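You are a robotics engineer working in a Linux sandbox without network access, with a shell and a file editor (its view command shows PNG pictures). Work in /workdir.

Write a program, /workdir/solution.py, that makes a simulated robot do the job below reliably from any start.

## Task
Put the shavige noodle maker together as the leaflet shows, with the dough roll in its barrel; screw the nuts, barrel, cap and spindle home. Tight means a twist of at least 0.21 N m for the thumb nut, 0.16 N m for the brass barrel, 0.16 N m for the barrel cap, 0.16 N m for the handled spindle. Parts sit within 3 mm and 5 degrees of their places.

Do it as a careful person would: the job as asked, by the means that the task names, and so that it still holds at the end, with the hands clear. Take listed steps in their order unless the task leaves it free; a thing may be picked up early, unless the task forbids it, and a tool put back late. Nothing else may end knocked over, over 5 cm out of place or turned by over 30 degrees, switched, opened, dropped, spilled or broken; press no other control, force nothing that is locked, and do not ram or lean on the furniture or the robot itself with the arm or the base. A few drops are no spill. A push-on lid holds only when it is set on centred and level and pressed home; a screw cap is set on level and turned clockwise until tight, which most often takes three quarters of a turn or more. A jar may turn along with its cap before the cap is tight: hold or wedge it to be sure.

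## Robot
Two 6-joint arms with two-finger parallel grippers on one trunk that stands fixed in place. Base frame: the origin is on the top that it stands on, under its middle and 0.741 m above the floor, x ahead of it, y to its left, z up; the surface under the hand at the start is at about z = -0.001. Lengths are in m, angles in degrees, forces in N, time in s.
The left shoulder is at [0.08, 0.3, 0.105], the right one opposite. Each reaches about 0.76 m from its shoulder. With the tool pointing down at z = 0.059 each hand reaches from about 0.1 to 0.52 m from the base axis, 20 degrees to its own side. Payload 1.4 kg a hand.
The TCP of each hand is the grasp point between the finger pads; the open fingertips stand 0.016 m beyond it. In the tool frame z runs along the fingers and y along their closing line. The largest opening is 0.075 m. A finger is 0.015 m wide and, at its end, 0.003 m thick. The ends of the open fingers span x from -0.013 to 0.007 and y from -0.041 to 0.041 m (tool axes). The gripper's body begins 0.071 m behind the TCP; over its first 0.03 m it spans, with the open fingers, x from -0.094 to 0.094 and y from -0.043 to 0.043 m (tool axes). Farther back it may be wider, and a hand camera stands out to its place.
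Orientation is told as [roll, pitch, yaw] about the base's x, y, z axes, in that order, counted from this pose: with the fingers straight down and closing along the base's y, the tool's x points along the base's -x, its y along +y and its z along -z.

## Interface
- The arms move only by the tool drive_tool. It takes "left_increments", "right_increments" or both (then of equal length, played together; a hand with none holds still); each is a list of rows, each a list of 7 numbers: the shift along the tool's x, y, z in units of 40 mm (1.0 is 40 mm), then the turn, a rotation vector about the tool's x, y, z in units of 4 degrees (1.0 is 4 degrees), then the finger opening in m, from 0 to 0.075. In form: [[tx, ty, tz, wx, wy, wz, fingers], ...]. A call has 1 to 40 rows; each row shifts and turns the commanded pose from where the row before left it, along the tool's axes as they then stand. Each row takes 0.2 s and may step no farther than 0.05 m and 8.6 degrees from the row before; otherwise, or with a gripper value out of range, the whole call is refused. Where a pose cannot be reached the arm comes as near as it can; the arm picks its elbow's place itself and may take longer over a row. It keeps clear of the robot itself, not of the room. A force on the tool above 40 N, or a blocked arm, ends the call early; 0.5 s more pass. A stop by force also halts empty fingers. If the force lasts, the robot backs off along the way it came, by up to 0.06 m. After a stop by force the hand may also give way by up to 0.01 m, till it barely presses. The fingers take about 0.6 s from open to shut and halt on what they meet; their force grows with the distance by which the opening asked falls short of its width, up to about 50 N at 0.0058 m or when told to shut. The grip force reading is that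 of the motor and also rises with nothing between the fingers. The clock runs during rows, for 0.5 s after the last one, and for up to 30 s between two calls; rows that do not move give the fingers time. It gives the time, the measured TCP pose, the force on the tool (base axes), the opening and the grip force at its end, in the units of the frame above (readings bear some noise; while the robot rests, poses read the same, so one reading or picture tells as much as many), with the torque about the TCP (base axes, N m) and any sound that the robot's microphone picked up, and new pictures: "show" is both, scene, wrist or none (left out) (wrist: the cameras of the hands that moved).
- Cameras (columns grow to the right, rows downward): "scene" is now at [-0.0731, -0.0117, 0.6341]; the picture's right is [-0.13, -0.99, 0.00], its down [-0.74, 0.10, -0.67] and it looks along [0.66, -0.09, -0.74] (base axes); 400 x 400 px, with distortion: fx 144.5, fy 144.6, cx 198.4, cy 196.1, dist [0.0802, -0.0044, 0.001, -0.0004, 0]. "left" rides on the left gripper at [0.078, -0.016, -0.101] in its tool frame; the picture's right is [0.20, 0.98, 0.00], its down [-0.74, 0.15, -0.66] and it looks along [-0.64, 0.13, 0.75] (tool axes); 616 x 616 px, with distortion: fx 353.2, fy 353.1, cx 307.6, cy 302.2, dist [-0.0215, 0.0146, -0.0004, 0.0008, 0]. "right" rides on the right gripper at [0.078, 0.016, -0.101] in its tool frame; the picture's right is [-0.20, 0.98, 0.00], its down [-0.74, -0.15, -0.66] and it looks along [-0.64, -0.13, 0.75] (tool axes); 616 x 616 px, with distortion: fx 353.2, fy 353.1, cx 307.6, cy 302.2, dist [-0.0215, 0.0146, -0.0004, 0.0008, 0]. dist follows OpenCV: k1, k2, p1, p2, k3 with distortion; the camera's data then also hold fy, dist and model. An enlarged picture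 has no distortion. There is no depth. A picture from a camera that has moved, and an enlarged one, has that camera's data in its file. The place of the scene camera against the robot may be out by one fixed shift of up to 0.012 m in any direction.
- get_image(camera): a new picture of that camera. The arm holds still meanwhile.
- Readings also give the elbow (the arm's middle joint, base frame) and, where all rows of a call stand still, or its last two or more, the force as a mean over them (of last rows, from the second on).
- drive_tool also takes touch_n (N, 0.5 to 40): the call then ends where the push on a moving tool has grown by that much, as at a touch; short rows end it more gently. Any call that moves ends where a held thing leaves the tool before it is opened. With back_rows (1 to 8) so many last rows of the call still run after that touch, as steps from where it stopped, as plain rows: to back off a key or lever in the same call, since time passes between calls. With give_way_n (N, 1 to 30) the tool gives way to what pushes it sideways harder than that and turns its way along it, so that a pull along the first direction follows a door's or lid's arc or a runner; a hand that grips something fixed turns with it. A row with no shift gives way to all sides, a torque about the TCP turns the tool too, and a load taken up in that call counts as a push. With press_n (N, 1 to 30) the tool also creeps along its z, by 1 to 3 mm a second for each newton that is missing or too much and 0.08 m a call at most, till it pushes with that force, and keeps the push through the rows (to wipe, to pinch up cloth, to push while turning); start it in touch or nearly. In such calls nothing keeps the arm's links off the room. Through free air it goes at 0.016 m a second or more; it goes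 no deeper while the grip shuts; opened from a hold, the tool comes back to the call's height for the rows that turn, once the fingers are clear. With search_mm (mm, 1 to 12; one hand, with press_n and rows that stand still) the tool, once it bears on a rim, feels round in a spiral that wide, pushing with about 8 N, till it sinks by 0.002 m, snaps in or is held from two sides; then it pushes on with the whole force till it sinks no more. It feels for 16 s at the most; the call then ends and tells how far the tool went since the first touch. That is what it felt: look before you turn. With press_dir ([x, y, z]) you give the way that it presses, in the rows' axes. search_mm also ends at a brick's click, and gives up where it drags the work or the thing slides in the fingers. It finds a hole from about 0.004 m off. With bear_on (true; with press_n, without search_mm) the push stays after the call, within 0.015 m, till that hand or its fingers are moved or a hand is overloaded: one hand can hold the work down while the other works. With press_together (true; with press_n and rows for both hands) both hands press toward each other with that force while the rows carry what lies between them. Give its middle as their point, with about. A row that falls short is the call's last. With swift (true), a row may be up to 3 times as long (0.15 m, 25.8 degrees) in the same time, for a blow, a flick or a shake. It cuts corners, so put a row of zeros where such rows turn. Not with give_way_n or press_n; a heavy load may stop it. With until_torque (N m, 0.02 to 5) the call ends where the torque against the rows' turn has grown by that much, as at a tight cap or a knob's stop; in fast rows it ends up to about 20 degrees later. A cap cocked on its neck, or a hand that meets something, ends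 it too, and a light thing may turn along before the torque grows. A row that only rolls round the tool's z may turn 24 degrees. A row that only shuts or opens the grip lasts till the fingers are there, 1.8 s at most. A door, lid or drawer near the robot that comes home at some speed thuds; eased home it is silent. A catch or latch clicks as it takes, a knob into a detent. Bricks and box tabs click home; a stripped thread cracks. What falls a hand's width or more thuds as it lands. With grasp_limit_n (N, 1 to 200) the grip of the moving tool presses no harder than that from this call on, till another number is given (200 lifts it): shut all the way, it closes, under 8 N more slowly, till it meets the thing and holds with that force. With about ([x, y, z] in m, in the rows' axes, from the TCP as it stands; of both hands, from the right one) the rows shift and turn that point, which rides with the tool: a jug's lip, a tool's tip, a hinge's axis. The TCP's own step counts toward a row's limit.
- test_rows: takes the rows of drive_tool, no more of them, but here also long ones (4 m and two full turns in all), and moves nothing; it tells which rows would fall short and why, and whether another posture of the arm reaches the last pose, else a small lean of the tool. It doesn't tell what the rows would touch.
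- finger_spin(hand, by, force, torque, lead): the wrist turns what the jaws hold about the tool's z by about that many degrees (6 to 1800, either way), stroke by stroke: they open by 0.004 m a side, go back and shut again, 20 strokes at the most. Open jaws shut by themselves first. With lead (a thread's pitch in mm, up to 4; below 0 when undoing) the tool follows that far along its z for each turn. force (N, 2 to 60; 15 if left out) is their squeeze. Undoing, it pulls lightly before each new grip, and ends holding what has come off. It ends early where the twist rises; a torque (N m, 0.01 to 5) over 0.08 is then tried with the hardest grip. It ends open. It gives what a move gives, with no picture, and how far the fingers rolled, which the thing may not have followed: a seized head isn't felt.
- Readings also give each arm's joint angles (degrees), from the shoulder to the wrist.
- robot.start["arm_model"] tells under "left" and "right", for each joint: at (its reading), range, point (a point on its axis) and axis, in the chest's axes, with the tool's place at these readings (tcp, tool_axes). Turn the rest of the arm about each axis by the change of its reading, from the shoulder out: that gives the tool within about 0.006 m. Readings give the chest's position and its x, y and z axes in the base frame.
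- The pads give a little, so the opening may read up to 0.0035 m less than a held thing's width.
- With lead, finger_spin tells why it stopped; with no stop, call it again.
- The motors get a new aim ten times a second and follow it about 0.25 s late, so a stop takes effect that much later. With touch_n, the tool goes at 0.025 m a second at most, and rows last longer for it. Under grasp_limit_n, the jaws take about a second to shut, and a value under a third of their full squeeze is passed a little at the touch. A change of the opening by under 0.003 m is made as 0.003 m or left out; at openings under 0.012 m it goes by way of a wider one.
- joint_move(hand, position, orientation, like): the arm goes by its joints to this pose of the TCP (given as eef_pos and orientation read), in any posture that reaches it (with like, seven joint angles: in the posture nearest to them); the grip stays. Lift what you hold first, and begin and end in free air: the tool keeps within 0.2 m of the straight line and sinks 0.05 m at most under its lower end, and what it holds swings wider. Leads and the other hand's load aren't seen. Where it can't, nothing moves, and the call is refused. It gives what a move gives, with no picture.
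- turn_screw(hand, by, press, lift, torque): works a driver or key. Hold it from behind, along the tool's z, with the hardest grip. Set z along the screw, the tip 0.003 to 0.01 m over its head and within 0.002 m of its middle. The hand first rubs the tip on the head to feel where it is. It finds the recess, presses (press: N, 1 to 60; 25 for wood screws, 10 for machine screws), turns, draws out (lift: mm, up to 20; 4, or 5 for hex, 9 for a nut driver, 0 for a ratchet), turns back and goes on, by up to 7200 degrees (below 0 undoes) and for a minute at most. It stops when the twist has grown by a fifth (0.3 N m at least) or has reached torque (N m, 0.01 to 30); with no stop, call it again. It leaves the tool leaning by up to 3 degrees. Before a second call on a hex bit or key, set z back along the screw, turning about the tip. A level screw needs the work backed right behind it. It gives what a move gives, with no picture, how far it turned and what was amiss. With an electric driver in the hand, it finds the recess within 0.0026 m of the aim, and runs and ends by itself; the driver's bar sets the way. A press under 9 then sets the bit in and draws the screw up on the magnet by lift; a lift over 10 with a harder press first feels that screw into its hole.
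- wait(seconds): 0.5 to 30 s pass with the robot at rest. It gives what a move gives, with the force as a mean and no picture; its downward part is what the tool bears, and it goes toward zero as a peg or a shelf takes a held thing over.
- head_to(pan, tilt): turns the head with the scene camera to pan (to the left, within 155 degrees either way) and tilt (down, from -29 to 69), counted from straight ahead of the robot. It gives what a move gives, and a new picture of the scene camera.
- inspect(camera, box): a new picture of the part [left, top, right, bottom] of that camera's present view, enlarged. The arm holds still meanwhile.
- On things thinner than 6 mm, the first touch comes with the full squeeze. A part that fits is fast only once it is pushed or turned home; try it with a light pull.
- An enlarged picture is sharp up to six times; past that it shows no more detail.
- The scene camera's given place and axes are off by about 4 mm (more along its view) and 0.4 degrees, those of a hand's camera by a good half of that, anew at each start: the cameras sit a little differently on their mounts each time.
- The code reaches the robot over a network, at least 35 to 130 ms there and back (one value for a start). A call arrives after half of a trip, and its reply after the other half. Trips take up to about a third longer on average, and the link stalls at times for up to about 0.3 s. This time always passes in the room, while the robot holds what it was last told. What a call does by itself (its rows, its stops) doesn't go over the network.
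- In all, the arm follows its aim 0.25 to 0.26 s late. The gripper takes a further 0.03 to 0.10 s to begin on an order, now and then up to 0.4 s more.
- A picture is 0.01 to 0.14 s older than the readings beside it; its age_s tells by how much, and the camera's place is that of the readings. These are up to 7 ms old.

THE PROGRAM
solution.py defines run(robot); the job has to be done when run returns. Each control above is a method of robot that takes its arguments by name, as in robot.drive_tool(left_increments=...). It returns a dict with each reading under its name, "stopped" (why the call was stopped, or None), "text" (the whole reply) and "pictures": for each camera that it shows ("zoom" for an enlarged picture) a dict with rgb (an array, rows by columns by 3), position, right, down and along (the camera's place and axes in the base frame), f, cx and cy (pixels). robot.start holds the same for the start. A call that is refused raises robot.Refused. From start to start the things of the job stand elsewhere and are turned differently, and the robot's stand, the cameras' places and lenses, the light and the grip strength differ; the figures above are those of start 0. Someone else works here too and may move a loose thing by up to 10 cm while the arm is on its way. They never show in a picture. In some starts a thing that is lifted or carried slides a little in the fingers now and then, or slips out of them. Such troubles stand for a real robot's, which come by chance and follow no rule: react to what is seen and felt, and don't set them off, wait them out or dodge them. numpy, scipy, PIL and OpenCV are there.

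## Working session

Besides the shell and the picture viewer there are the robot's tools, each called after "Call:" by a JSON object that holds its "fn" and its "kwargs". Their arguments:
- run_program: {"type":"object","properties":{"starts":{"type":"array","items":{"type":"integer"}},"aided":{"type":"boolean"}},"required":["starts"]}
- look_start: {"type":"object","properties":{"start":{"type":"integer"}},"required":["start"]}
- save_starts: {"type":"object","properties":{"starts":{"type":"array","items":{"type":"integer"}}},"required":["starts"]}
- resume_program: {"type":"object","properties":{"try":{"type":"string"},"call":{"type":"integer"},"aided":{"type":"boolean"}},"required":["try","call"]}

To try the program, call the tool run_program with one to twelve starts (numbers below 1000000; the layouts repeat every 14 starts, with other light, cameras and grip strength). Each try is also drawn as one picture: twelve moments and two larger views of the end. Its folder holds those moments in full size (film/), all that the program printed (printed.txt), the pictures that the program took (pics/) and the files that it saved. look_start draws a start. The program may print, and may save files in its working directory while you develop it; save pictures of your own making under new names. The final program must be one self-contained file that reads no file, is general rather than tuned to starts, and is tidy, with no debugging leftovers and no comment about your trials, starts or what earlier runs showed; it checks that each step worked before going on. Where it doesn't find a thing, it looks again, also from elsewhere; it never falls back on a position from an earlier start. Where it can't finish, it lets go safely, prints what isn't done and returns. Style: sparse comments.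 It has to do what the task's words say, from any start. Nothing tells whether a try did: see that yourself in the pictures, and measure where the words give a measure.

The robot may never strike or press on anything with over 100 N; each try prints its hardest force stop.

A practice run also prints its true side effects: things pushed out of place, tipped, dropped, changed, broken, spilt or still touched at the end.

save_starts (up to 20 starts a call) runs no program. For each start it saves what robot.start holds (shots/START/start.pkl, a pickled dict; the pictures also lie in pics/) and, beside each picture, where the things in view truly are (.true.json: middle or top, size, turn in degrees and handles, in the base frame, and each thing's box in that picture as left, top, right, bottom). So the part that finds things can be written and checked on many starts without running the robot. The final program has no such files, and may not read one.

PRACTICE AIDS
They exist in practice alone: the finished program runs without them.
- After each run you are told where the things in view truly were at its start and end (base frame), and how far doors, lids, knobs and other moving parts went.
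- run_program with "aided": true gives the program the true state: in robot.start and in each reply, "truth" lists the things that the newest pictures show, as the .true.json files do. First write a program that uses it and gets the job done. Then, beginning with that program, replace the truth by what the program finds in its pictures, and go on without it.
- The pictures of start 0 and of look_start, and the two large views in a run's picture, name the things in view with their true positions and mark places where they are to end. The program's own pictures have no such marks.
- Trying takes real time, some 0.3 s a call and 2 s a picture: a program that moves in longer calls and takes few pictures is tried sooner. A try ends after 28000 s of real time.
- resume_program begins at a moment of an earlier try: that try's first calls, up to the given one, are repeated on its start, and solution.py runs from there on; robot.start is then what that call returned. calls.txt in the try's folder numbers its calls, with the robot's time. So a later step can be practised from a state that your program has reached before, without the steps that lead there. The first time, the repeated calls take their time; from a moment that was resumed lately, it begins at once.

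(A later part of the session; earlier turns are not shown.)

```bash
cd /workdir && cat dev/g_arm.py dev/h_bench.py
```

```text
from f_body import *


def camera_pose(picture):
    return frame(picture["position"], rot(rotvec(np.array([picture[k] for k in ("right", "down", "along")]).T)))


def line(start, end, count=6):
    return np.array([nudged(start, s * gap(start, end)) for s in np.linspace(0, 1, count + 1)[1:]])


class Arm:
    """One arm. Angles and poses are true ones: the readings plus the offsets that the cameras found."""

    FRICTION = np.array([0.18, 0.5, 0.4, 0.5, 0.42, 0.36]) * DEG
    PLAY = np.array([0.14, 0.035, 0.025, 0.035, 0.03, 0.05]) * DEG
    JITTER = 0.18 * DEG

    def __init__(self, robot, side):
        start = robot.start
        self.robot, self.side, self.lens = robot, side, start["pictures"][side]
        self.chain = Chain(start["arm_model"][side], start["chest position"])
        self.offsets, self.links, self.load = np.zeros(6), None, None
        self.read(start)
        self.mount = self.given_mount = inv(self.chain.forward(self.motors)) @ camera_pose(self.lens)
        self.hull = Hull(self.chain, self.mount[:3, 3])
        self.opening = min(self.width, OPEN)
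        self.forget_aim()

    @property
    def q(self):
        return self.links + self.offsets + self.sag

    @property
    def tool(self):
        return self.chain.forward(self.q)

    def note(self, reading):
        self.motors = self.chain.inverse(self.chain.stand @ reading)
        self.links = np.clip(self.motors if self.links is None else self.links,
                             self.motors - self.PLAY, self.motors + self.PLAY)
        self.sag = self.chain.droop(self.links)

    def read(self, reply):
        axes = Rotation.from_euler("xyz", reply[self.side + "_orientation"], degrees=True).as_matrix() @ DOWN
        self.note(frame(reply[self.side + "_eef_pos"], axes))
        self.width, self.squeeze = reply[self.side + "_width"], reply[self.side + "_gripper_force"]
        self.force = np.array(reply[self.side + "_contact_force"])
        self.torque = np.array(reply[self.side + "_ft_torque"])

    def forget_aim(self):
        self.aim, self.bias, self.doubt = self.motors, np.zeros(6), np.full(6, DEG ** 2)

    def send(self, aims, **options):
        """Command these motor angles, one for each row; tells whether the call was stopped."""
        poses = self.chain.forward(np.vstack([self.aim, aims]))
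        steps = inv(poses[:-1]) @ poses[1:]
        rows = np.c_[steps[:, :3, 3] / 0.04, rotvec(steps[:, :3, :3]) / (4 * DEG), np.full(len(aims), self.opening)]
        for first in range(0, len(rows), 40):
            reply = self.robot.drive_tool(**{self.side + "_increments": rows[first:first + 40].tolist()}, **options)
            self.read(reply)
            if reply["stopped"]:
                self.forget_aim()
                return reply["stopped"]
        self.aim = aims[-1]
        return None

    def follow(self, path, pace=1.0, free=True, **options):
        """Go through the joint angles of path, leading each joint by its friction."""
        path = np.vstack([self.q, path])
        if np.isnan(path).any():
            raise Trouble("a pose is out of reach")
        dense = np.vstack([path[:1]] + [np.linspace(a, b, 9)[1:] for a, b in zip(path, path[1:])])
        poses = self.chain.forward(dense)
        steps = inv(poses[:-1]) @ poses[1:]
        effort = np.maximum(norm(steps[:, :3, 3], axis=1) / 0.036, norm(rotvec(steps[:, :3, :3]), axis=1) / (7 * DEG))
        done = np.r_[0, np.cumsum(effort + 1e-9)] / pace
        count = int(done[-1] + 0.8 * min(done[-1], 1.25)) + 1
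        shares = np.minimum(1, 0.5 + np.minimum(np.arange(count), np.arange(count)[::-1]))
        marks = np.r_[0, np.cumsum(shares)] / shares.sum() * done[-1]
        way = np.array([np.interp(marks, done, column) for column in dense.T]).T
        way -= self.offsets + self.chain.droop(way)
        lead, aims = np.zeros(6), []
        for before, after in zip(way, way[1:]):
            lead = np.clip(lead + (after - before) / (0.25 * DEG), -1, 1)
            aim = after + self.bias + lead * (self.FRICTION + self.PLAY)
            aims += self.rows_to(aims[-1] if aims else self.aim, aim, 3 if "swift" in options else 1)
        stopped = self.send(aims, **options)
        if free and not stopped:
            self.learn(lead)
        return stopped

    def rows_to(self, start, end, stride=1):
        twist = gap(self.chain.forward(start), self.chain.forward(end)) / stride
        return list(np.linspace(start, end, int(max(norm(twist[:3]) / 0.048, norm(twist[3:]) / (8.4 * DEG))) + 2)[1:])

    def learn(self, lead):
        """Keep track of how far the joints rest off their command, beyond friction."""
        surprise = self.aim - self.motors - self.bias - lead * self.FRICTION
        if abs(self.aim - self.motors).max() > 5 * DEG:
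            self.forget_aim()
            return
        self.doubt = self.doubt + (0.04 * DEG) ** 2
        gain = (abs(lead) == 1) * self.doubt / (self.doubt + self.JITTER ** 2)
        self.bias, self.doubt = self.bias + gain * surprise, (1 - gain) * self.doubt

    def straight(self, pose, pace=1.0, free=True, **options):
        return self.follow(self.chain.inverse(line(self.tool, pose)), pace, free, **options)

    def nudge(self, pose, twist, tolerance):
        """Move a pose that rides with the tool by a small twist, with as few joints as that takes."""
        ride = inv(self.tool) @ pose
        effect = np.array([gap(pose, T @ ride) for T in self.chain.forward(self.q + 1e-6 * np.eye(6))]).T
        effect, wanted = effect / 1e-6 / tolerance[:, None], twist / tolerance
        used = effect * (np.arange(1, 64)[:, None, None] >> np.arange(6) & 1)
        squares = np.swapaxes(used, 1, 2) @ used
        moves = np.linalg.solve(squares + np.eye(6) / (10 * DEG) ** 2, (wanted @ used)[..., None])
        cost = (((used @ moves)[..., 0] - wanted) ** 2).sum(1) + np.einsum("nii", squares) * (0.6 * self.JITTER) ** 2
        move = moves[cost.argmin(), :, 0]
        way = np.sign(move)
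        strain = np.clip(way * (self.aim - self.motors - self.bias), 0.85 * self.FRICTION, 1.6 * self.FRICTION)
        slack = way * self.PLAY - abs(way) * (self.motors - self.links)
        return self.send(self.rows_to(self.aim, self.motors + self.bias + move + slack + way * strain))

    def open(self, width):
        self.opening = min(width, OPEN)
        self.send([self.aim])

    def shut(self, force):
        self.opening = 0.0
        self.send([self.aim], grasp_limit_n=force)
from g_arm import *


class Thing:
    def __init__(self, kind, pose):
        self.kind, self.solids, self.pose = kind, SHAPES[kind], pose
        self.skin = SKINS[kind]
        self.middle = (self.skin.max(0) + self.skin.min(0)) / 2 * Z
        self.reach = norm(self.skin - self.middle, axis=1).max()

    @property
    def centre(self):
        return apply(self.pose, self.middle)


SKINS = {kind: np.vstack([s.skin(6 * MM) for s in solids]) for kind, solids in SHAPES.items()}
HULLS = {kind: [p[ConvexHull(p).vertices] for p in (s.skin(3 * MM) for s in solids)] for kind, solids in SHAPES.items()}
PERIODS = {"base": 120, "collar": 120, "spindle": 180}


class Bench:
    """What is known of the table and the things on it, and the ways of the arms among them."""

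    FAR = 0.03
    CELL = 0.008

    def __init__(self, robot):
        self.robot, self.table = robot, 0.0
        self.arms = [Arm(robot, side) for side in ("left", "right")]
        self.plates = [Thing("plate", frame(arm.chain.points[0] * (1, 1, 0))) for arm in self.arms]
        self.things, self.clutter, self.corner = list(self.plates), np.ones((2, 2, 2)), np.zeros(3)
        self.lens, self.scene_fix = robot.start["pictures"]["scene"], np.eye(4)

    def room(self, balls, skip=()):
        """For each set of balls, how far it keeps from the things, counted up to FAR."""
        flat, owner = balls.reshape(-1, 4), np.repeat(np.arange(len(balls)), balls.shape[1])
        room = ndimage.map_coordinates(self.clutter, (flat[:, :3] - self.corner).T / self.CELL, order=1, mode="nearest")
        room, low, high = (room - flat[:, 3]).reshape(len(balls), -1).min(1, initial=self.FAR), flat.min(0), flat.max(0)
        for thing in self.things:
            centre, reach = thing.centre, thing.reach + self.FAR
            if thing in skip or norm(np.clip(centre, low[:3], high[:3]) - centre) > reach + high[3]:
                continue
            near = np.flatnonzero(abs(flat[:, 2] - centre[2]) < reach + flat[:, 3])
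            near = near[norm(flat[near, :3] - centre, axis=1) < reach + flat[near, 3]]
            local = apply(inv(thing.pose), flat[near, :3])
            for solid in thing.solids:
                np.minimum.at(room, owner[near], solid.distance(local) - flat[near, 3])
        return room

    def clearance(self, arm, q, hand, skip=(), graze=0.0):
        """For each row of joint angles, the least distance to anything; the table counts as graze farther off."""
        result = np.full(len(q), -1.0)
        other = self.arms[arm is self.arms[0]]
        fixed = [POLE] + other.hull.balls(other.q, other.hull.hand(other.width)[::-9])
        reached = np.flatnonzero(arm.chain.margin(q - arm.offsets) > 1.5 * DEG)
        for rows in np.array_split(reached, len(reached) // 64 + 1) if len(reached) else ():
            links = arm.hull.balls(q[rows], hand)
            balls = np.concatenate(links[2:], 1)
            outer = np.concatenate(links[3:5] + [links[5][:, hand[:, 3] > 2 * MM], links[5][:, ::12]], 1)
            result[rows] = np.min([self.room(balls, skip), (balls[..., 2] - balls[..., 3]).min(1) - self.table + graze,
                                   apart(outer, np.concatenate(links[:2], 1)) + 0.004,
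                                   apart(np.concatenate([links[2], outer], 1), np.vstack(fixed)) + 0.004], 0)
        return result

    def hand(self, arm, width=None):
        """The balls of a hand with what it holds."""
        balls = arm.hull.hand(arm.width if width is None else width)
        if arm.load:
            balls = np.vstack([balls, np.insert(apply(arm.load.grip, arm.load.skin[::3]), 3, 2 * MM, 1)])
        return balls

    def route(self, arm, goal):
        """Joint angles to pass on the way to goal, keeping well clear but for the two ends."""
        hand, skip = self.hand(arm, None if arm.load else arm.opening), [arm.load]
        ends = np.array([arm.q, goal])
        places, slack = arm.chain.forward(ends)[:, :3, 3], self.clearance(arm, ends, hand, skip)

        def passable(q):
            away = norm(arm.chain.forward(q)[:, None, :3, 3] - places, axis=2)
            need = np.minimum(0.022, (slack - 0.003 + 0.15 * away).min(1))
            return self.clearance(arm, q, hand, skip) >= need

        def joined(a, b):
            way = np.linspace(a, b, int(norm((b - a) * [1, 1, 1, .6, .6, .4]) / (2.5 * DEG)) + 2)
            return passable(way[3::7]).all() and passable(way).all()

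        if joined(*ends):
            return ends[1:]
        trees, rng = [[ends[:1]], [ends[1:]]], np.random.default_rng(0)
        vias = np.array([arm.chain.raised(q, height) for height in (0.04, 0.1, 0.18) for q in ends])
        for scale in (10, 20, 30, 45, 60, 60):
            vias = vias[passable(vias) & (abs(arm.chain.inverse(arm.chain.forward(vias)) - vias).max(1) < 1e-3)]
            for via in vias[:14]:
                ways = [next((np.vstack([way, via]) for way in sorted(tree, key=lambda w: norm(w[-1] - via))[:4]
                              if joined(way[-1], via)), None) for tree in trees]
                if all(way is not None for way in ways):
                    way = [*ways[0], *ways[1][-2::-1]]
                    for k in range(len(way) - 2, 0, -1):
                        if len(way) > 3 and joined(way[k - 1], way[k + 1]):
                            del way[k]
                    return way[1:]
                for tree, way in zip(trees, ways):
                    tree += [] if way is None else [way]
            vias = np.linspace(*ends, 80) + rng.normal(0, scale * DEG, (80, 6)) * [.6, 1, 1, 1, .5, .5]
            vias = vias[norm(vias[:, None] - ends, axis=2).sum(1).argsort()]
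        raise Trouble("no clear way for the %s arm" % arm.side)

    def travel(self, arm, goal):
        return arm.follow(self.route(arm, goal))

    def raw_pixels(self, arm, points):
        lens = arm.lens if arm else self.lens
        c = apply(inv(arm.tool @ arm.mount if arm else self.scene_fix @ camera_pose(lens)), points)
        x = np.clip(c[:, :2] / np.maximum(c[:, 2:], 0.01), -2, 2)
        r2 = (x ** 2).sum(1, keepdims=True)
        return x * (1 + lens["dist"][0] * r2 + lens["dist"][1] * r2 ** 2) * lens["f"] + [lens["cx"], lens["cy"]]

    def look(self, arm, points):
        """An enlarged view of the points, by the camera of that arm or, for None, the scene camera."""
        size = len((arm.lens if arm else self.lens)["rgb"])
        u = np.clip(self.raw_pixels(arm, points), 0, size)
        half = max(np.ptp(u, axis=0).max() / 2, size / 12)
        middle = np.clip((u.max(0) + u.min(0)) / 2, half, size - half)
        corners = [int(round(v)) for v in np.r_[middle - half, middle + half]]
        picture = self.robot.inspect(camera=arm.side if arm else "scene", box=corners)["pictures"]["zoom"]
        if arm:
            arm.note(camera_pose(picture) @ inv(arm.given_mount))
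        pose = arm.tool @ arm.mount if arm else self.scene_fix @ camera_pose(picture)
        return View(picture["rgb"], picture["f"], (picture["cx"], picture["cy"]), pose,
                    gripper(arm.tool, arm.width) if arm else [])
```

```bash
cd /workdir && cat dev/i_sight.py dev/j_find.py dev/k_survey.py
```

```text
from h_bench import *


def around(things, margin):
    points = np.vstack([apply(thing.pose, thing.skin[::5]) for thing in things])
    return np.vstack([points + margin * axis for axis in np.vstack([np.eye(3), -np.eye(3)])])


def in_line(eye, a, b):
    rays = np.array([a.centre, b.centre]) - eye
    return norm(unit(rays[0]) - unit(rays[1])) < ((a.reach, b.reach) / norm(rays, axis=1)).sum()


class Sight(Bench):
    """Measuring things with the cameras, and the arms' errors with them."""

    def __init__(self, robot):
        super().__init__(robot)
        self.built, self.sightings, self.fingers = [], [], {}

    @property
    def base(self):
        return self.built[0]

    def match(self, things, view, prior, search=False, guesses=None):
        """Fit things that keep their places against the first of them; nothing is moved yet."""
        eye, first = view.pose[:3, 3], things[0]
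        solids = [Group(t.solids, inv(first.pose) @ t.pose) for t in things]
        view = view.behind([(t.solids, t.pose) for t in self.things
                            if t not in things and any(in_line(eye, t, u) for u in things)])
        if not search:
            return Fit(solids, first.pose, prior, [view])
        scale = view.f / norm(first.centre - eye)
        return locate(solids, guesses or [first.pose], prior, [view], int(np.clip(scale * prior[0, 0] ** 0.5 / 7, 2, 8)))

    def shift(self, things, pose):
        change = pose @ inv(things[0].pose)
        for thing in things:
            thing.pose = change @ thing.pose

    def viewpoints(self, arm, point, near, far, lowest, count=600):
        """Joint angles from which the hand's camera has the point well in its picture."""
        rng = np.random.default_rng(1)
        yaw = heading(point - arm.chain.points[0]) + rng.uniform(-110, 110, count) * DEG
        axes = grip_axes(yaw, rng.uniform(-20, 45, count) * DEG) @ rot(np.outer(rng.uniform(-30, 30, count) * DEG, X))
        seen = apply(arm.mount, np.outer(rng.uniform(near, far, count), unit(np.array([0, -0.42, 1]))))
        poses = frame(point - np.einsum("nij,nj->ni", axes, seen), axes)
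        q = arm.chain.inverse(poses[poses[:, 2, 3] > self.table + lowest])
        q = q[arm.chain.margin(q) > 7 * DEG]
        return q[self.clearance(arm, q, self.hand(arm), [arm.load]) >= self.FAR]

    def sight_base(self, arm, prior):
        view = self.look(arm, around([self.base], 2 * prior[0, 0] ** 0.5))
        fit = self.match([self.base], view, prior, search=True)
        self.debug("base", view, [self.base], fit)
        if fit.score > 0.5 and fit.seen > 0.4:
            scatter = inv(fit.info + inv(spread(30, 10))) + spread(0.4, 0.15)
            self.sightings.append((arm, arm.links + arm.sag if arm else None, inv(view.pose) @ fit.pose,
                                   inv(np.linalg.cholesky(scatter))))
            self.reconcile()
            return True
        return False

    def sight_fingers(self, arm):
        view = self.look(arm, apply(arm.tool, np.array(box((-25, 12), (-50, 50), (-15, 22))) * MM))
        view.screens, tip = [], arm.tool @ frame(TIP)
        fit = locate([Group(*body) for body in gripper(frame(-TIP), arm.width)[:2]], [tip], spread(3, 0.2), [view])
        self.log("fingers", fit.score, apply(inv(tip), fit.pose[:3, 3]) / MM)
        if fit.score > 0.5:
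            self.fingers.setdefault(arm, []).append(apply(inv(view.pose), fit.pose[:3, 3]))

    def reconcile(self):
        """Solve for the poses of base, scene camera and arms, the joints' offsets and the cameras' mounts."""
        arm_sizes = [np.array([12, 5, 3, 0.4, 0.8, 0.5]) * TWIST, np.array([0, 0.4, 0.6, 2.5, 2, 2]) * DEG,
                     np.array([2.3, 2, 2.5, 0.2, 0.2, 0.2]) * TWIST]
        sizes = np.array([(30, 30, 30, 0, 0, 6) * TWIST, (6, 6, 6, 0.3, 0.3, 0.3) * TWIST] + 2 * arm_sizes)
        base, scene = frame(self.base.pose[:3, 3], rot(Z * heading(self.base.pose[:3, 0]))), camera_pose(self.lens)

        def misses(x):
            twists = x.reshape(sizes.shape) * sizes
            self.base.pose, self.scene_fix = nudged(base, twists[0]), nudged(scene, twists[1]) @ inv(scene)
            for arm, (stand, offsets, mount) in zip(self.arms, (twists[2:5], twists[5:])):
                arm.offsets, arm.mount = offsets, nudged(arm.given_mount, mount)
                arm.chain.stand = nudged(frame(arm.chain.points[0]), stand) @ frame(-arm.chain.points[0])
            cameras = {None: iter([self.scene_fix @ scene] * len(self.sightings))}
            for arm in {s[0] for s in self.sightings} - {None}:
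                q = np.array([s[1] for s in self.sightings if s[0] is arm]) + arm.offsets
                cameras[arm] = iter(arm.chain.forward(q) @ arm.mount)
            return np.concatenate([x] + [weight @ gap(self.base.pose, next(cameras[arm]) @ seen)
                                         for arm, _, seen, weight in self.sightings]
                                  + [(apply(arm.mount, np.median(tips, 0)) - TIP) / (0.3 * MM)
                                     for arm, tips in self.fingers.items()])

        left = misses(least_squares(misses, np.zeros(sizes.size), method="lm", xtol=1e-4).x)
        self.log("reconcile", left[48:48 + 6 * len(self.sightings)].reshape(-1, 6).std(0), self.base.pose[:3, 3] / MM)
        change = self.base.pose[:3, 3] - base[:3, 3]
        self.table, self.corner = self.base.pose[2, 3], self.corner + change
        for thing in self.things:
            thing.pose = shifted(thing.pose, change * (thing is not self.base))
        for plate, arm in zip(self.plates, self.arms):
            plate.pose = arm.chain.stand @ frame(arm.chain.points[0] * (1, 1, 0))

    def calibrate(self, arm):
        choices = self.viewpoints(arm, self.base.centre - 0.02 * Z, 0.21, 0.5, 0.15, 1500)
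        visited, good = [], 0
        while good < 8 and len(visited) < min(14, len(choices)):
            novelty = norm(choices[:, None] - (visited or [arm.q]), axis=2).min(1)
            visited.append(choices[novelty.argmax() if visited else novelty.argmin()])
            self.travel(arm, visited[-1])
            if len(self.fingers.get(arm, ())) < 5:
                self.sight_fingers(arm)
            good += self.sight_base(arm, spread(13, 3) if good < 2 else spread(6, 1.5))
        if good < 4:
            raise Trouble("the %s hand's camera does not find the base" % arm.side)
        self.log(arm.side, "offsets", arm.offsets / DEG, "mount", gap(arm.given_mount, arm.mount)[:3] / MM)
from i_sight import *

# Number, colour of the main body and least score of a fit, in the order of the search.
LOOKS = {"base": (1, "grey", 0.5), "saucer": (1, "blue", 0.3), "collar": (1, "warm", 0.4), "barrel": (1, "warm", 0.5),
         "cap": (1, "warm", 0.5), "holder": (1, "warm", 0.45), "spindle": (1, "warm", 0.28), "leg": (3, "warm", 0.55),
         "piston": (1, "warm", 0.71), "cup": (1, "grey", 0.6), "dough": (1, "pale", 0.7), "sieve": (1, "grey", 0.72),
         "nut": (3, "grey", 0.68)}
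# The tilts, other than upright, at which a part can lie on the table.
TILTS = {"cup": (90, 180), "leg": (90,), "collar": (180,), "nut": (47, 90, 180), "sieve": (90, 180),
         "barrel": (94, 180), "dough": (90,), "piston": (90, 142, 180), "cap": (90, 136, 180), "spindle": (90, 180)}
FLAT = ("plate", "saucer")


def resting(kind, tilt, yaw):
    R = rot(Z * yaw * DEG) @ rot(Y * tilt * DEG) @ rot(Z * 90 * DEG * (kind == "spindle"))
    return frame(-Z * (SKINS[kind] @ R[2]).min(), R)


class Plan(View):
    """Pictures taken from one place, redrawn as if the camera looked straight down, a millimetre to the pixel."""

    CORNER = np.array([-0.03, -1.0])
    SIZE = (800, 2000)

    def __init__(self, eye, table):
        self.table, self.pose = table, frame(eye, np.array([Y, X, -Z]).T)
        self.f, self.centre = (eye[2] - table) / MM, (eye[:2] - self.CORNER)[::-1] / MM
        self.rgb, self.valid = np.zeros(self.SIZE + (3,), np.uint8), np.zeros(self.SIZE, bool)

    def paste(self, view, clear):
        square = np.float32([(0, 0), (1, 0), (1, 1), (0, 1)]) * 20 + len(view.rgb) / 2
        warp = cv2.getPerspectiveTransform(square, np.float32(self.project(view.on_plane(square, self.table))))
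        inside = cv2.warpPerspective(np.full(view.rgb.shape[:2], 255, np.uint8), warp, self.SIZE[::-1]) == 255
        new = inside & clear & ~self.valid
        ahead = self.on_plane(np.argwhere(new)[:, ::-1], self.table) - view.pose[:3, 3]
        new[new] = ahead @ view.pose[:3, 2] > 0
        self.rgb[new], self.valid[new] = cv2.warpPerspective(view.rgb, warp, self.SIZE[::-1])[new], True

    def finish(self):
        """Sort the pixels by how they differ from the bare table around them."""
        View.__init__(self, self.rgb, self.f, self.centre, self.pose, valid=ndimage.binary_erosion(self.valid, None, 3))
        tones = cv2.transform(np.log(cv2.GaussianBlur(np.float32(self.rgb), (0, 0), 1.0) + 6),
                              np.array([(1 / 3, 1 / 3, 1 / 3), (1, 0, -1), (0.5, -1, 0.5)]))
        tones -= np.median(tones[::4, ::4][self.valid[::4, ::4]], 0)
        for blur, limit in ((20, 0.4), (8, 0.2)):
            bare = np.float32(self.valid & (abs(tones) < (limit, 0.15, 0.08)).all(2))[::4, ::4]
            ground = cv2.GaussianBlur(tones[::4, ::4] * bare[..., None], (0, 0), blur)
            tones -= cv2.resize(ground / (cv2.GaussianBlur(bare, (0, 0), blur)[..., None] + 0.02), self.SIZE[::-1])
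        light, warmth, tint = np.moveaxis(tones * self.valid[..., None], 2, 0)
        self.colours = {"warm": warmth > 0.42, "blue": warmth < -0.14, "grey": (warmth < 0.42) & (abs(tint) < 0.25),
                        "pale": (light > 0.12) & (warmth < 0.42) & (abs(tint) < 0.25)}
        self.covered = (light > 0.25) | (light < -0.8) | (abs(warmth) > 0.25) | (abs(tint) > 0.2)
        solid = np.uint8(ndimage.binary_fill_holes(np.pad(self.covered[::4, ::4], ((0, 40), (0, 0)), "edge")))
        large = cv2.dilate(cv2.morphologyEx(solid, cv2.MORPH_OPEN, np.ones((33, 33))), np.ones((15, 15))) & solid
        self.large = cv2.resize(large[:-40], self.SIZE[::-1]) > 0
        return self

    def at(self, mask, points):
        u, v = np.moveaxis(np.round(self.project(points)).astype(int), -1, 0)
        return mask[np.clip(v, 0, self.SIZE[0] - 1), np.clip(u, 0, self.SIZE[1] - 1)]

    def silhouette(self, things, margin):
        mask = np.zeros(self.SIZE, np.uint8)
        for thing in things:
            for hull in HULLS[thing.kind]:
                rim = cv2.convexHull(np.int32(self.project(apply(thing.pose, hull)) + 0.5))
                cv2.polylines(cv2.fillConvexPoly(mask, rim, 1), [rim], True, 1, 2 * margin)
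        return mask > 0

    def sweep(self, solids, pose, shifts):
        """How well the outline of a body lies on edges, for each of the level shifts."""
        bare = copy.copy(self)
        bare.valid = np.broadcast_to(True, self.SIZE)
        line, maps = Outline(solids, shifted(pose, shifts.mean(0)), bare), self.edge_maps(3)
        steps, score = np.float32(shifts - shifts.mean(0))[:, :2].T, np.zeros(len(shifts))
        for points, keep in ((30, len(shifts)), (200, len(shifts) // 20 + 20)):
            pick, best = slice(None, None, len(line.weights) // points + 1), np.argsort(-score)[:keep]
            where = np.int32((np.float32(line.flow[pick, :, :2]) @ steps[:, best] + np.float32(line.pixels[pick, :, None])) / 3 + 1.5)
            hits = maps.take((line.bins[pick, None] * maps.shape[1] + where[:, 1]) * maps.shape[2] + where[:, 0], mode="clip")
            score[:] = 0
            score[best] = line.weights[pick] @ hits / (line.weights[pick].sum() + 0.1)
        return score

    def candidates(self, kind, known, tumbled):
        """Fits of that kind of thing wherever its colour shows, the best first."""
        colour, solids, eye = LOOKS[kind][1], SHAPES[kind], self.pose[:3, 3]
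        free = self.valid & ~self.large & ~self.silhouette([t for t in known if t.kind not in FLAT + ("base",) * tumbled], 2)
        mask, showing = self.colours[colour] & free, self.covered | self.colours["pale"]
        stray = showing & free & ~self.silhouette(known, 3)
        own, anything = (np.where(free, np.float32(m), 0.6) for m in (mask, showing))
        body, skin = (p[::len(p) // 60 + 1] for p in (solids[0].skin(6 * MM), SKINS[kind]))

        def likeness(pose, shifts=np.zeros(3)):
            a, b = (self.at(m, apply(pose, p) + shifts[..., None, :]).mean(-1) for m, p in ((own, body), (anything, skin)))
            return np.minimum(1, a / 0.55) * (np.minimum(1, b / 0.85) ** 2 if colour == "warm" else 1)

        spots, starts = 3 * np.argwhere(ndimage.binary_dilation(mask[::3, ::3], None, 7 if kind in PERIODS else 2)), []
        for tilt in (0,) + TILTS.get(kind, ())[:9 if tumbled else kind in ("barrel", "spindle")]:
            for yaw in range(0, 360 if tilt % 180 else PERIODS.get(kind, 1), 8):
                rest = shifted(resting(kind, tilt, yaw), Z * self.table)
                middle = apply(rest, skin.mean(0))
                shifts = self.on_plane(spots[:, ::-1], middle[2]) - middle
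                tiles = spots // (400 if kind == "base" else 200 if tilt or kind in PERIODS else 100) @ [1, 8]
                for group in (shifts[tiles == tile] for tile in np.unique(tiles)):
                    score = self.sweep(solids, rest, group)
                    score[score > 0] *= likeness(rest, group[score > 0])
                    for _ in range(3):
                        starts.append((score.max(), shifted(rest, group[score.argmax()])))
                        score[norm(group - group[score.argmax()], axis=1) < 0.012] = 0
        fits = []
        for _, start in sorted(starts, key=lambda s: -s[0])[:60]:
            thing = Thing(kind, start)
            if len(fits) > 24 or any(norm(gap(start, f.pose) / TWIST) < 9 for f in fits):
                continue
            view = self.behind([(t.solids, t.pose) for t in known if t.kind not in FLAT and in_line(eye, t, thing)])
            turn = 6 * (kind in PERIODS or abs(start[2, 2]) < 0.9)
            fit = Fit(solids, start, spread(9 if kind == "base" else (4, 4, 2), (1.5, 1.5, turn)), [view], (3, 2, 1.4, 0.8))
            thing.pose = fit.pose
            rim = self.silhouette([thing], 4) & ~self.silhouette([thing], 2)
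            fit.score *= likeness(fit.pose) * min(1, fit.seen / 0.6) * min(1, 1.2 - stray[rim].sum() / (rim.sum() + 1))
            fit.score *= 1 if start[2, 2] > 0.9 else 0.95
            fits.append(fit)
        return sorted(fits, key=lambda fit: -fit.score)
from j_find import *


class Survey(Sight):
    """Finding the parts, and mapping whatever else stands on the table."""

    def __init__(self, robot):
        super().__init__(robot)
        self.plan, self.refuted = None, []

    def park(self, arm, outward=128):
        posture = np.array([-outward, 32, 38, 80, 90, 0]) * DEG
        if abs(arm.q - posture).max() > 6 * DEG:
            self.travel(arm, posture)

    def make_way(self, arm):
        self.park(self.arms[arm is self.arms[0]])

    def unshaded(self, plan, holder=None):
        """The pixels that the robot itself does not hide."""
        mask, rays = np.ones(plan.SIZE, np.uint8), unit(np.array(box(*[(-1, 0, 1)] * 3), float))
        groups = [(POLE[:2] if holder is None else POLE, 0.012)]
        for arm in self.arms:
            *links, hand = arm.hull.balls(arm.q, arm.hull.hand(arm.width))
            groups += [(np.vstack(links), 0.014), (hand, 0.005) if arm is holder else (hand[::-3], 0.018)]
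        for balls, margin in groups:
            for rim in balls[:, None, :3] + (balls[:, None, 3:] + margin) * rays:
                if rim[:, 2].max() < plan.pose[2, 3] - 0.02:
                    cv2.fillConvexPoly(mask, cv2.convexHull(np.int32(plan.project(rim))), 0)
        return mask > 0

    def overview(self):
        """Piece the table together from the scene camera while the arms stand aside."""
        plan, size = Plan((self.scene_fix @ camera_pose(self.lens))[:3, 3], self.table), len(self.lens["rgb"])
        cells = plan.on_plane(np.mgrid[5:plan.SIZE[1]:10, 5:plan.SIZE[0]:10].T.reshape(-1, 2), self.table)
        pixels = self.raw_pixels(None, cells)
        reach = np.min([norm(cells - arm.chain.points[0], axis=1) for arm in self.arms], 0)
        wanted, tiles = (reach < 0.76) & (abs(pixels / size - 0.5).max(1) < 0.49), pixels // (size / 6.4) @ [1, 8]
        for inward in (None, *self.arms):
            for arm in sorted(self.arms, key=lambda a: a is inward):
                self.park(arm, -45 if arm is inward else 128)
            clear = self.unshaded(plan)
            todo = wanted & (clear & ~plan.valid)[5::10, 5::10].ravel()
            for tile in np.unique(tiles[todo]):
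                if (todo & (tiles == tile)).sum() > 8:
                    plan.paste(self.look(None, cells[todo & (tiles == tile)]), clear)
        self.plan = plan.finish()
        return plan

    def glance(self, point):
        """The table around a point, from above, by the nearer hand that gets there."""
        for arm in sorted(self.arms, key=lambda a: norm(a.chain.points[0] - point)):
            self.make_way(arm)
            choices = self.viewpoints(arm, point, 0.24, 0.42, 0.12)
            if len(choices):
                eyes = (arm.chain.forward(choices) @ arm.mount)[:, :3, 3]
                arm.opening = OPEN
                self.travel(arm, choices[unit(eyes - point)[:, 2].argmax()])
                view = self.look(arm, point + np.array(box((-0.15, 0.15), (-0.15, 0.15), (0,))))
                plan = Plan(view.pose[:3, 3], self.table)
                plan.paste(view, self.unshaded(plan, arm))
                return plan.finish()
        return None

    def missing(self, kinds):
        return [kind for kind in kinds if sum(t.kind == kind for t in self.things) < LOOKS[kind][0]]

    def lose(self, thing):
        self.things.remove(thing)
        self.refuted.append(thing)

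    def take_stock(self, plan, tumbled):
        for kind in self.missing(LOOKS):
            found = []
            for fit in plan.candidates(kind, self.things, tumbled):
                thing = Thing(kind, fit.pose)
                doubts = sum(t.kind == kind and norm(t.centre - thing.centre) < 0.012
                             and t.pose[:3, 2] @ fit.pose[:3, 2] > 0.9 for t in self.refuted)
                found.append((fit.score * 0.9 ** doubts, thing))
            for score, thing in sorted(found, key=lambda f: -f[0]):
                if (score > LOOKS[kind][2] and self.missing([kind])
                        and all(norm(t.centre - thing.centre) > 0.02 for t in self.things if t.kind == kind)):
                    self.log("found", kind, score, thing.centre / MM, thing.pose[:3, 2])
                    self.things.append(thing)
                    if kind == "base":
                        self.built.append(thing)
                        self.table = plan.table = thing.pose[2, 3]
        self.debug_plan(plan)

    def map_clutter(self):
        """Distances to all else that the overview shows: small things are taken as low, large ones as leaning back."""
        plan = self.plan
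        plan.covered &= ~plan.silhouette(self.things, 9)
        small = ndimage.binary_fill_holes(plan.covered & ~plan.large) & ~plan.silhouette(self.things, 9)
        small = cv2.morphologyEx(np.uint8(small), cv2.MORPH_OPEN, np.ones((9, 9))) > 0
        self.corner = np.r_[plan.CORNER, self.table]
        cells = self.corner + self.CELL * np.moveaxis(np.mgrid[:100, :250, :40], 0, -1)
        heights = cells[..., 2] - self.table
        depth = self.CELL * plan.at(plan.large, cells[:, :, :1]).cumsum(0)
        standing = np.logical_and.accumulate(plan.at(plan.large | ~plan.valid, cells), 2) & (heights < 2.5 * depth)
        taken = standing | plan.at(small, cells) & (heights < 0.045)
        taken[-1] = True
        self.clutter = np.float32(ndimage.distance_transform_edt(~taken) - 0.4) * self.CELL

    def seek(self, kinds, near=None, afresh=True):
        """Look for what is missing: where it was lost, over the whole table, then place by place from the hands."""
        blind = [(0.14, -0.42), (0.14, 0.42), (0.1, 0)]
        grid = [(x, y) for x in (0.45, 0.25, 0.6, 0.06) for y in (-0.12, -0.36, 0.12, -0.6, 0.36, 0.6)]
        for place in ([] if near is None else [near[:2]]) + [None] * afresh + blind + grid:
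            plan = self.missing(kinds) and (self.overview() if place is None else self.glance(np.r_[place, self.table]))
            if plan:
                self.take_stock(plan, bool(self.refuted))
                self.map_clutter()
        if self.missing(kinds):
            raise Trouble("no %s is to be found" % self.missing(kinds)[0])
```

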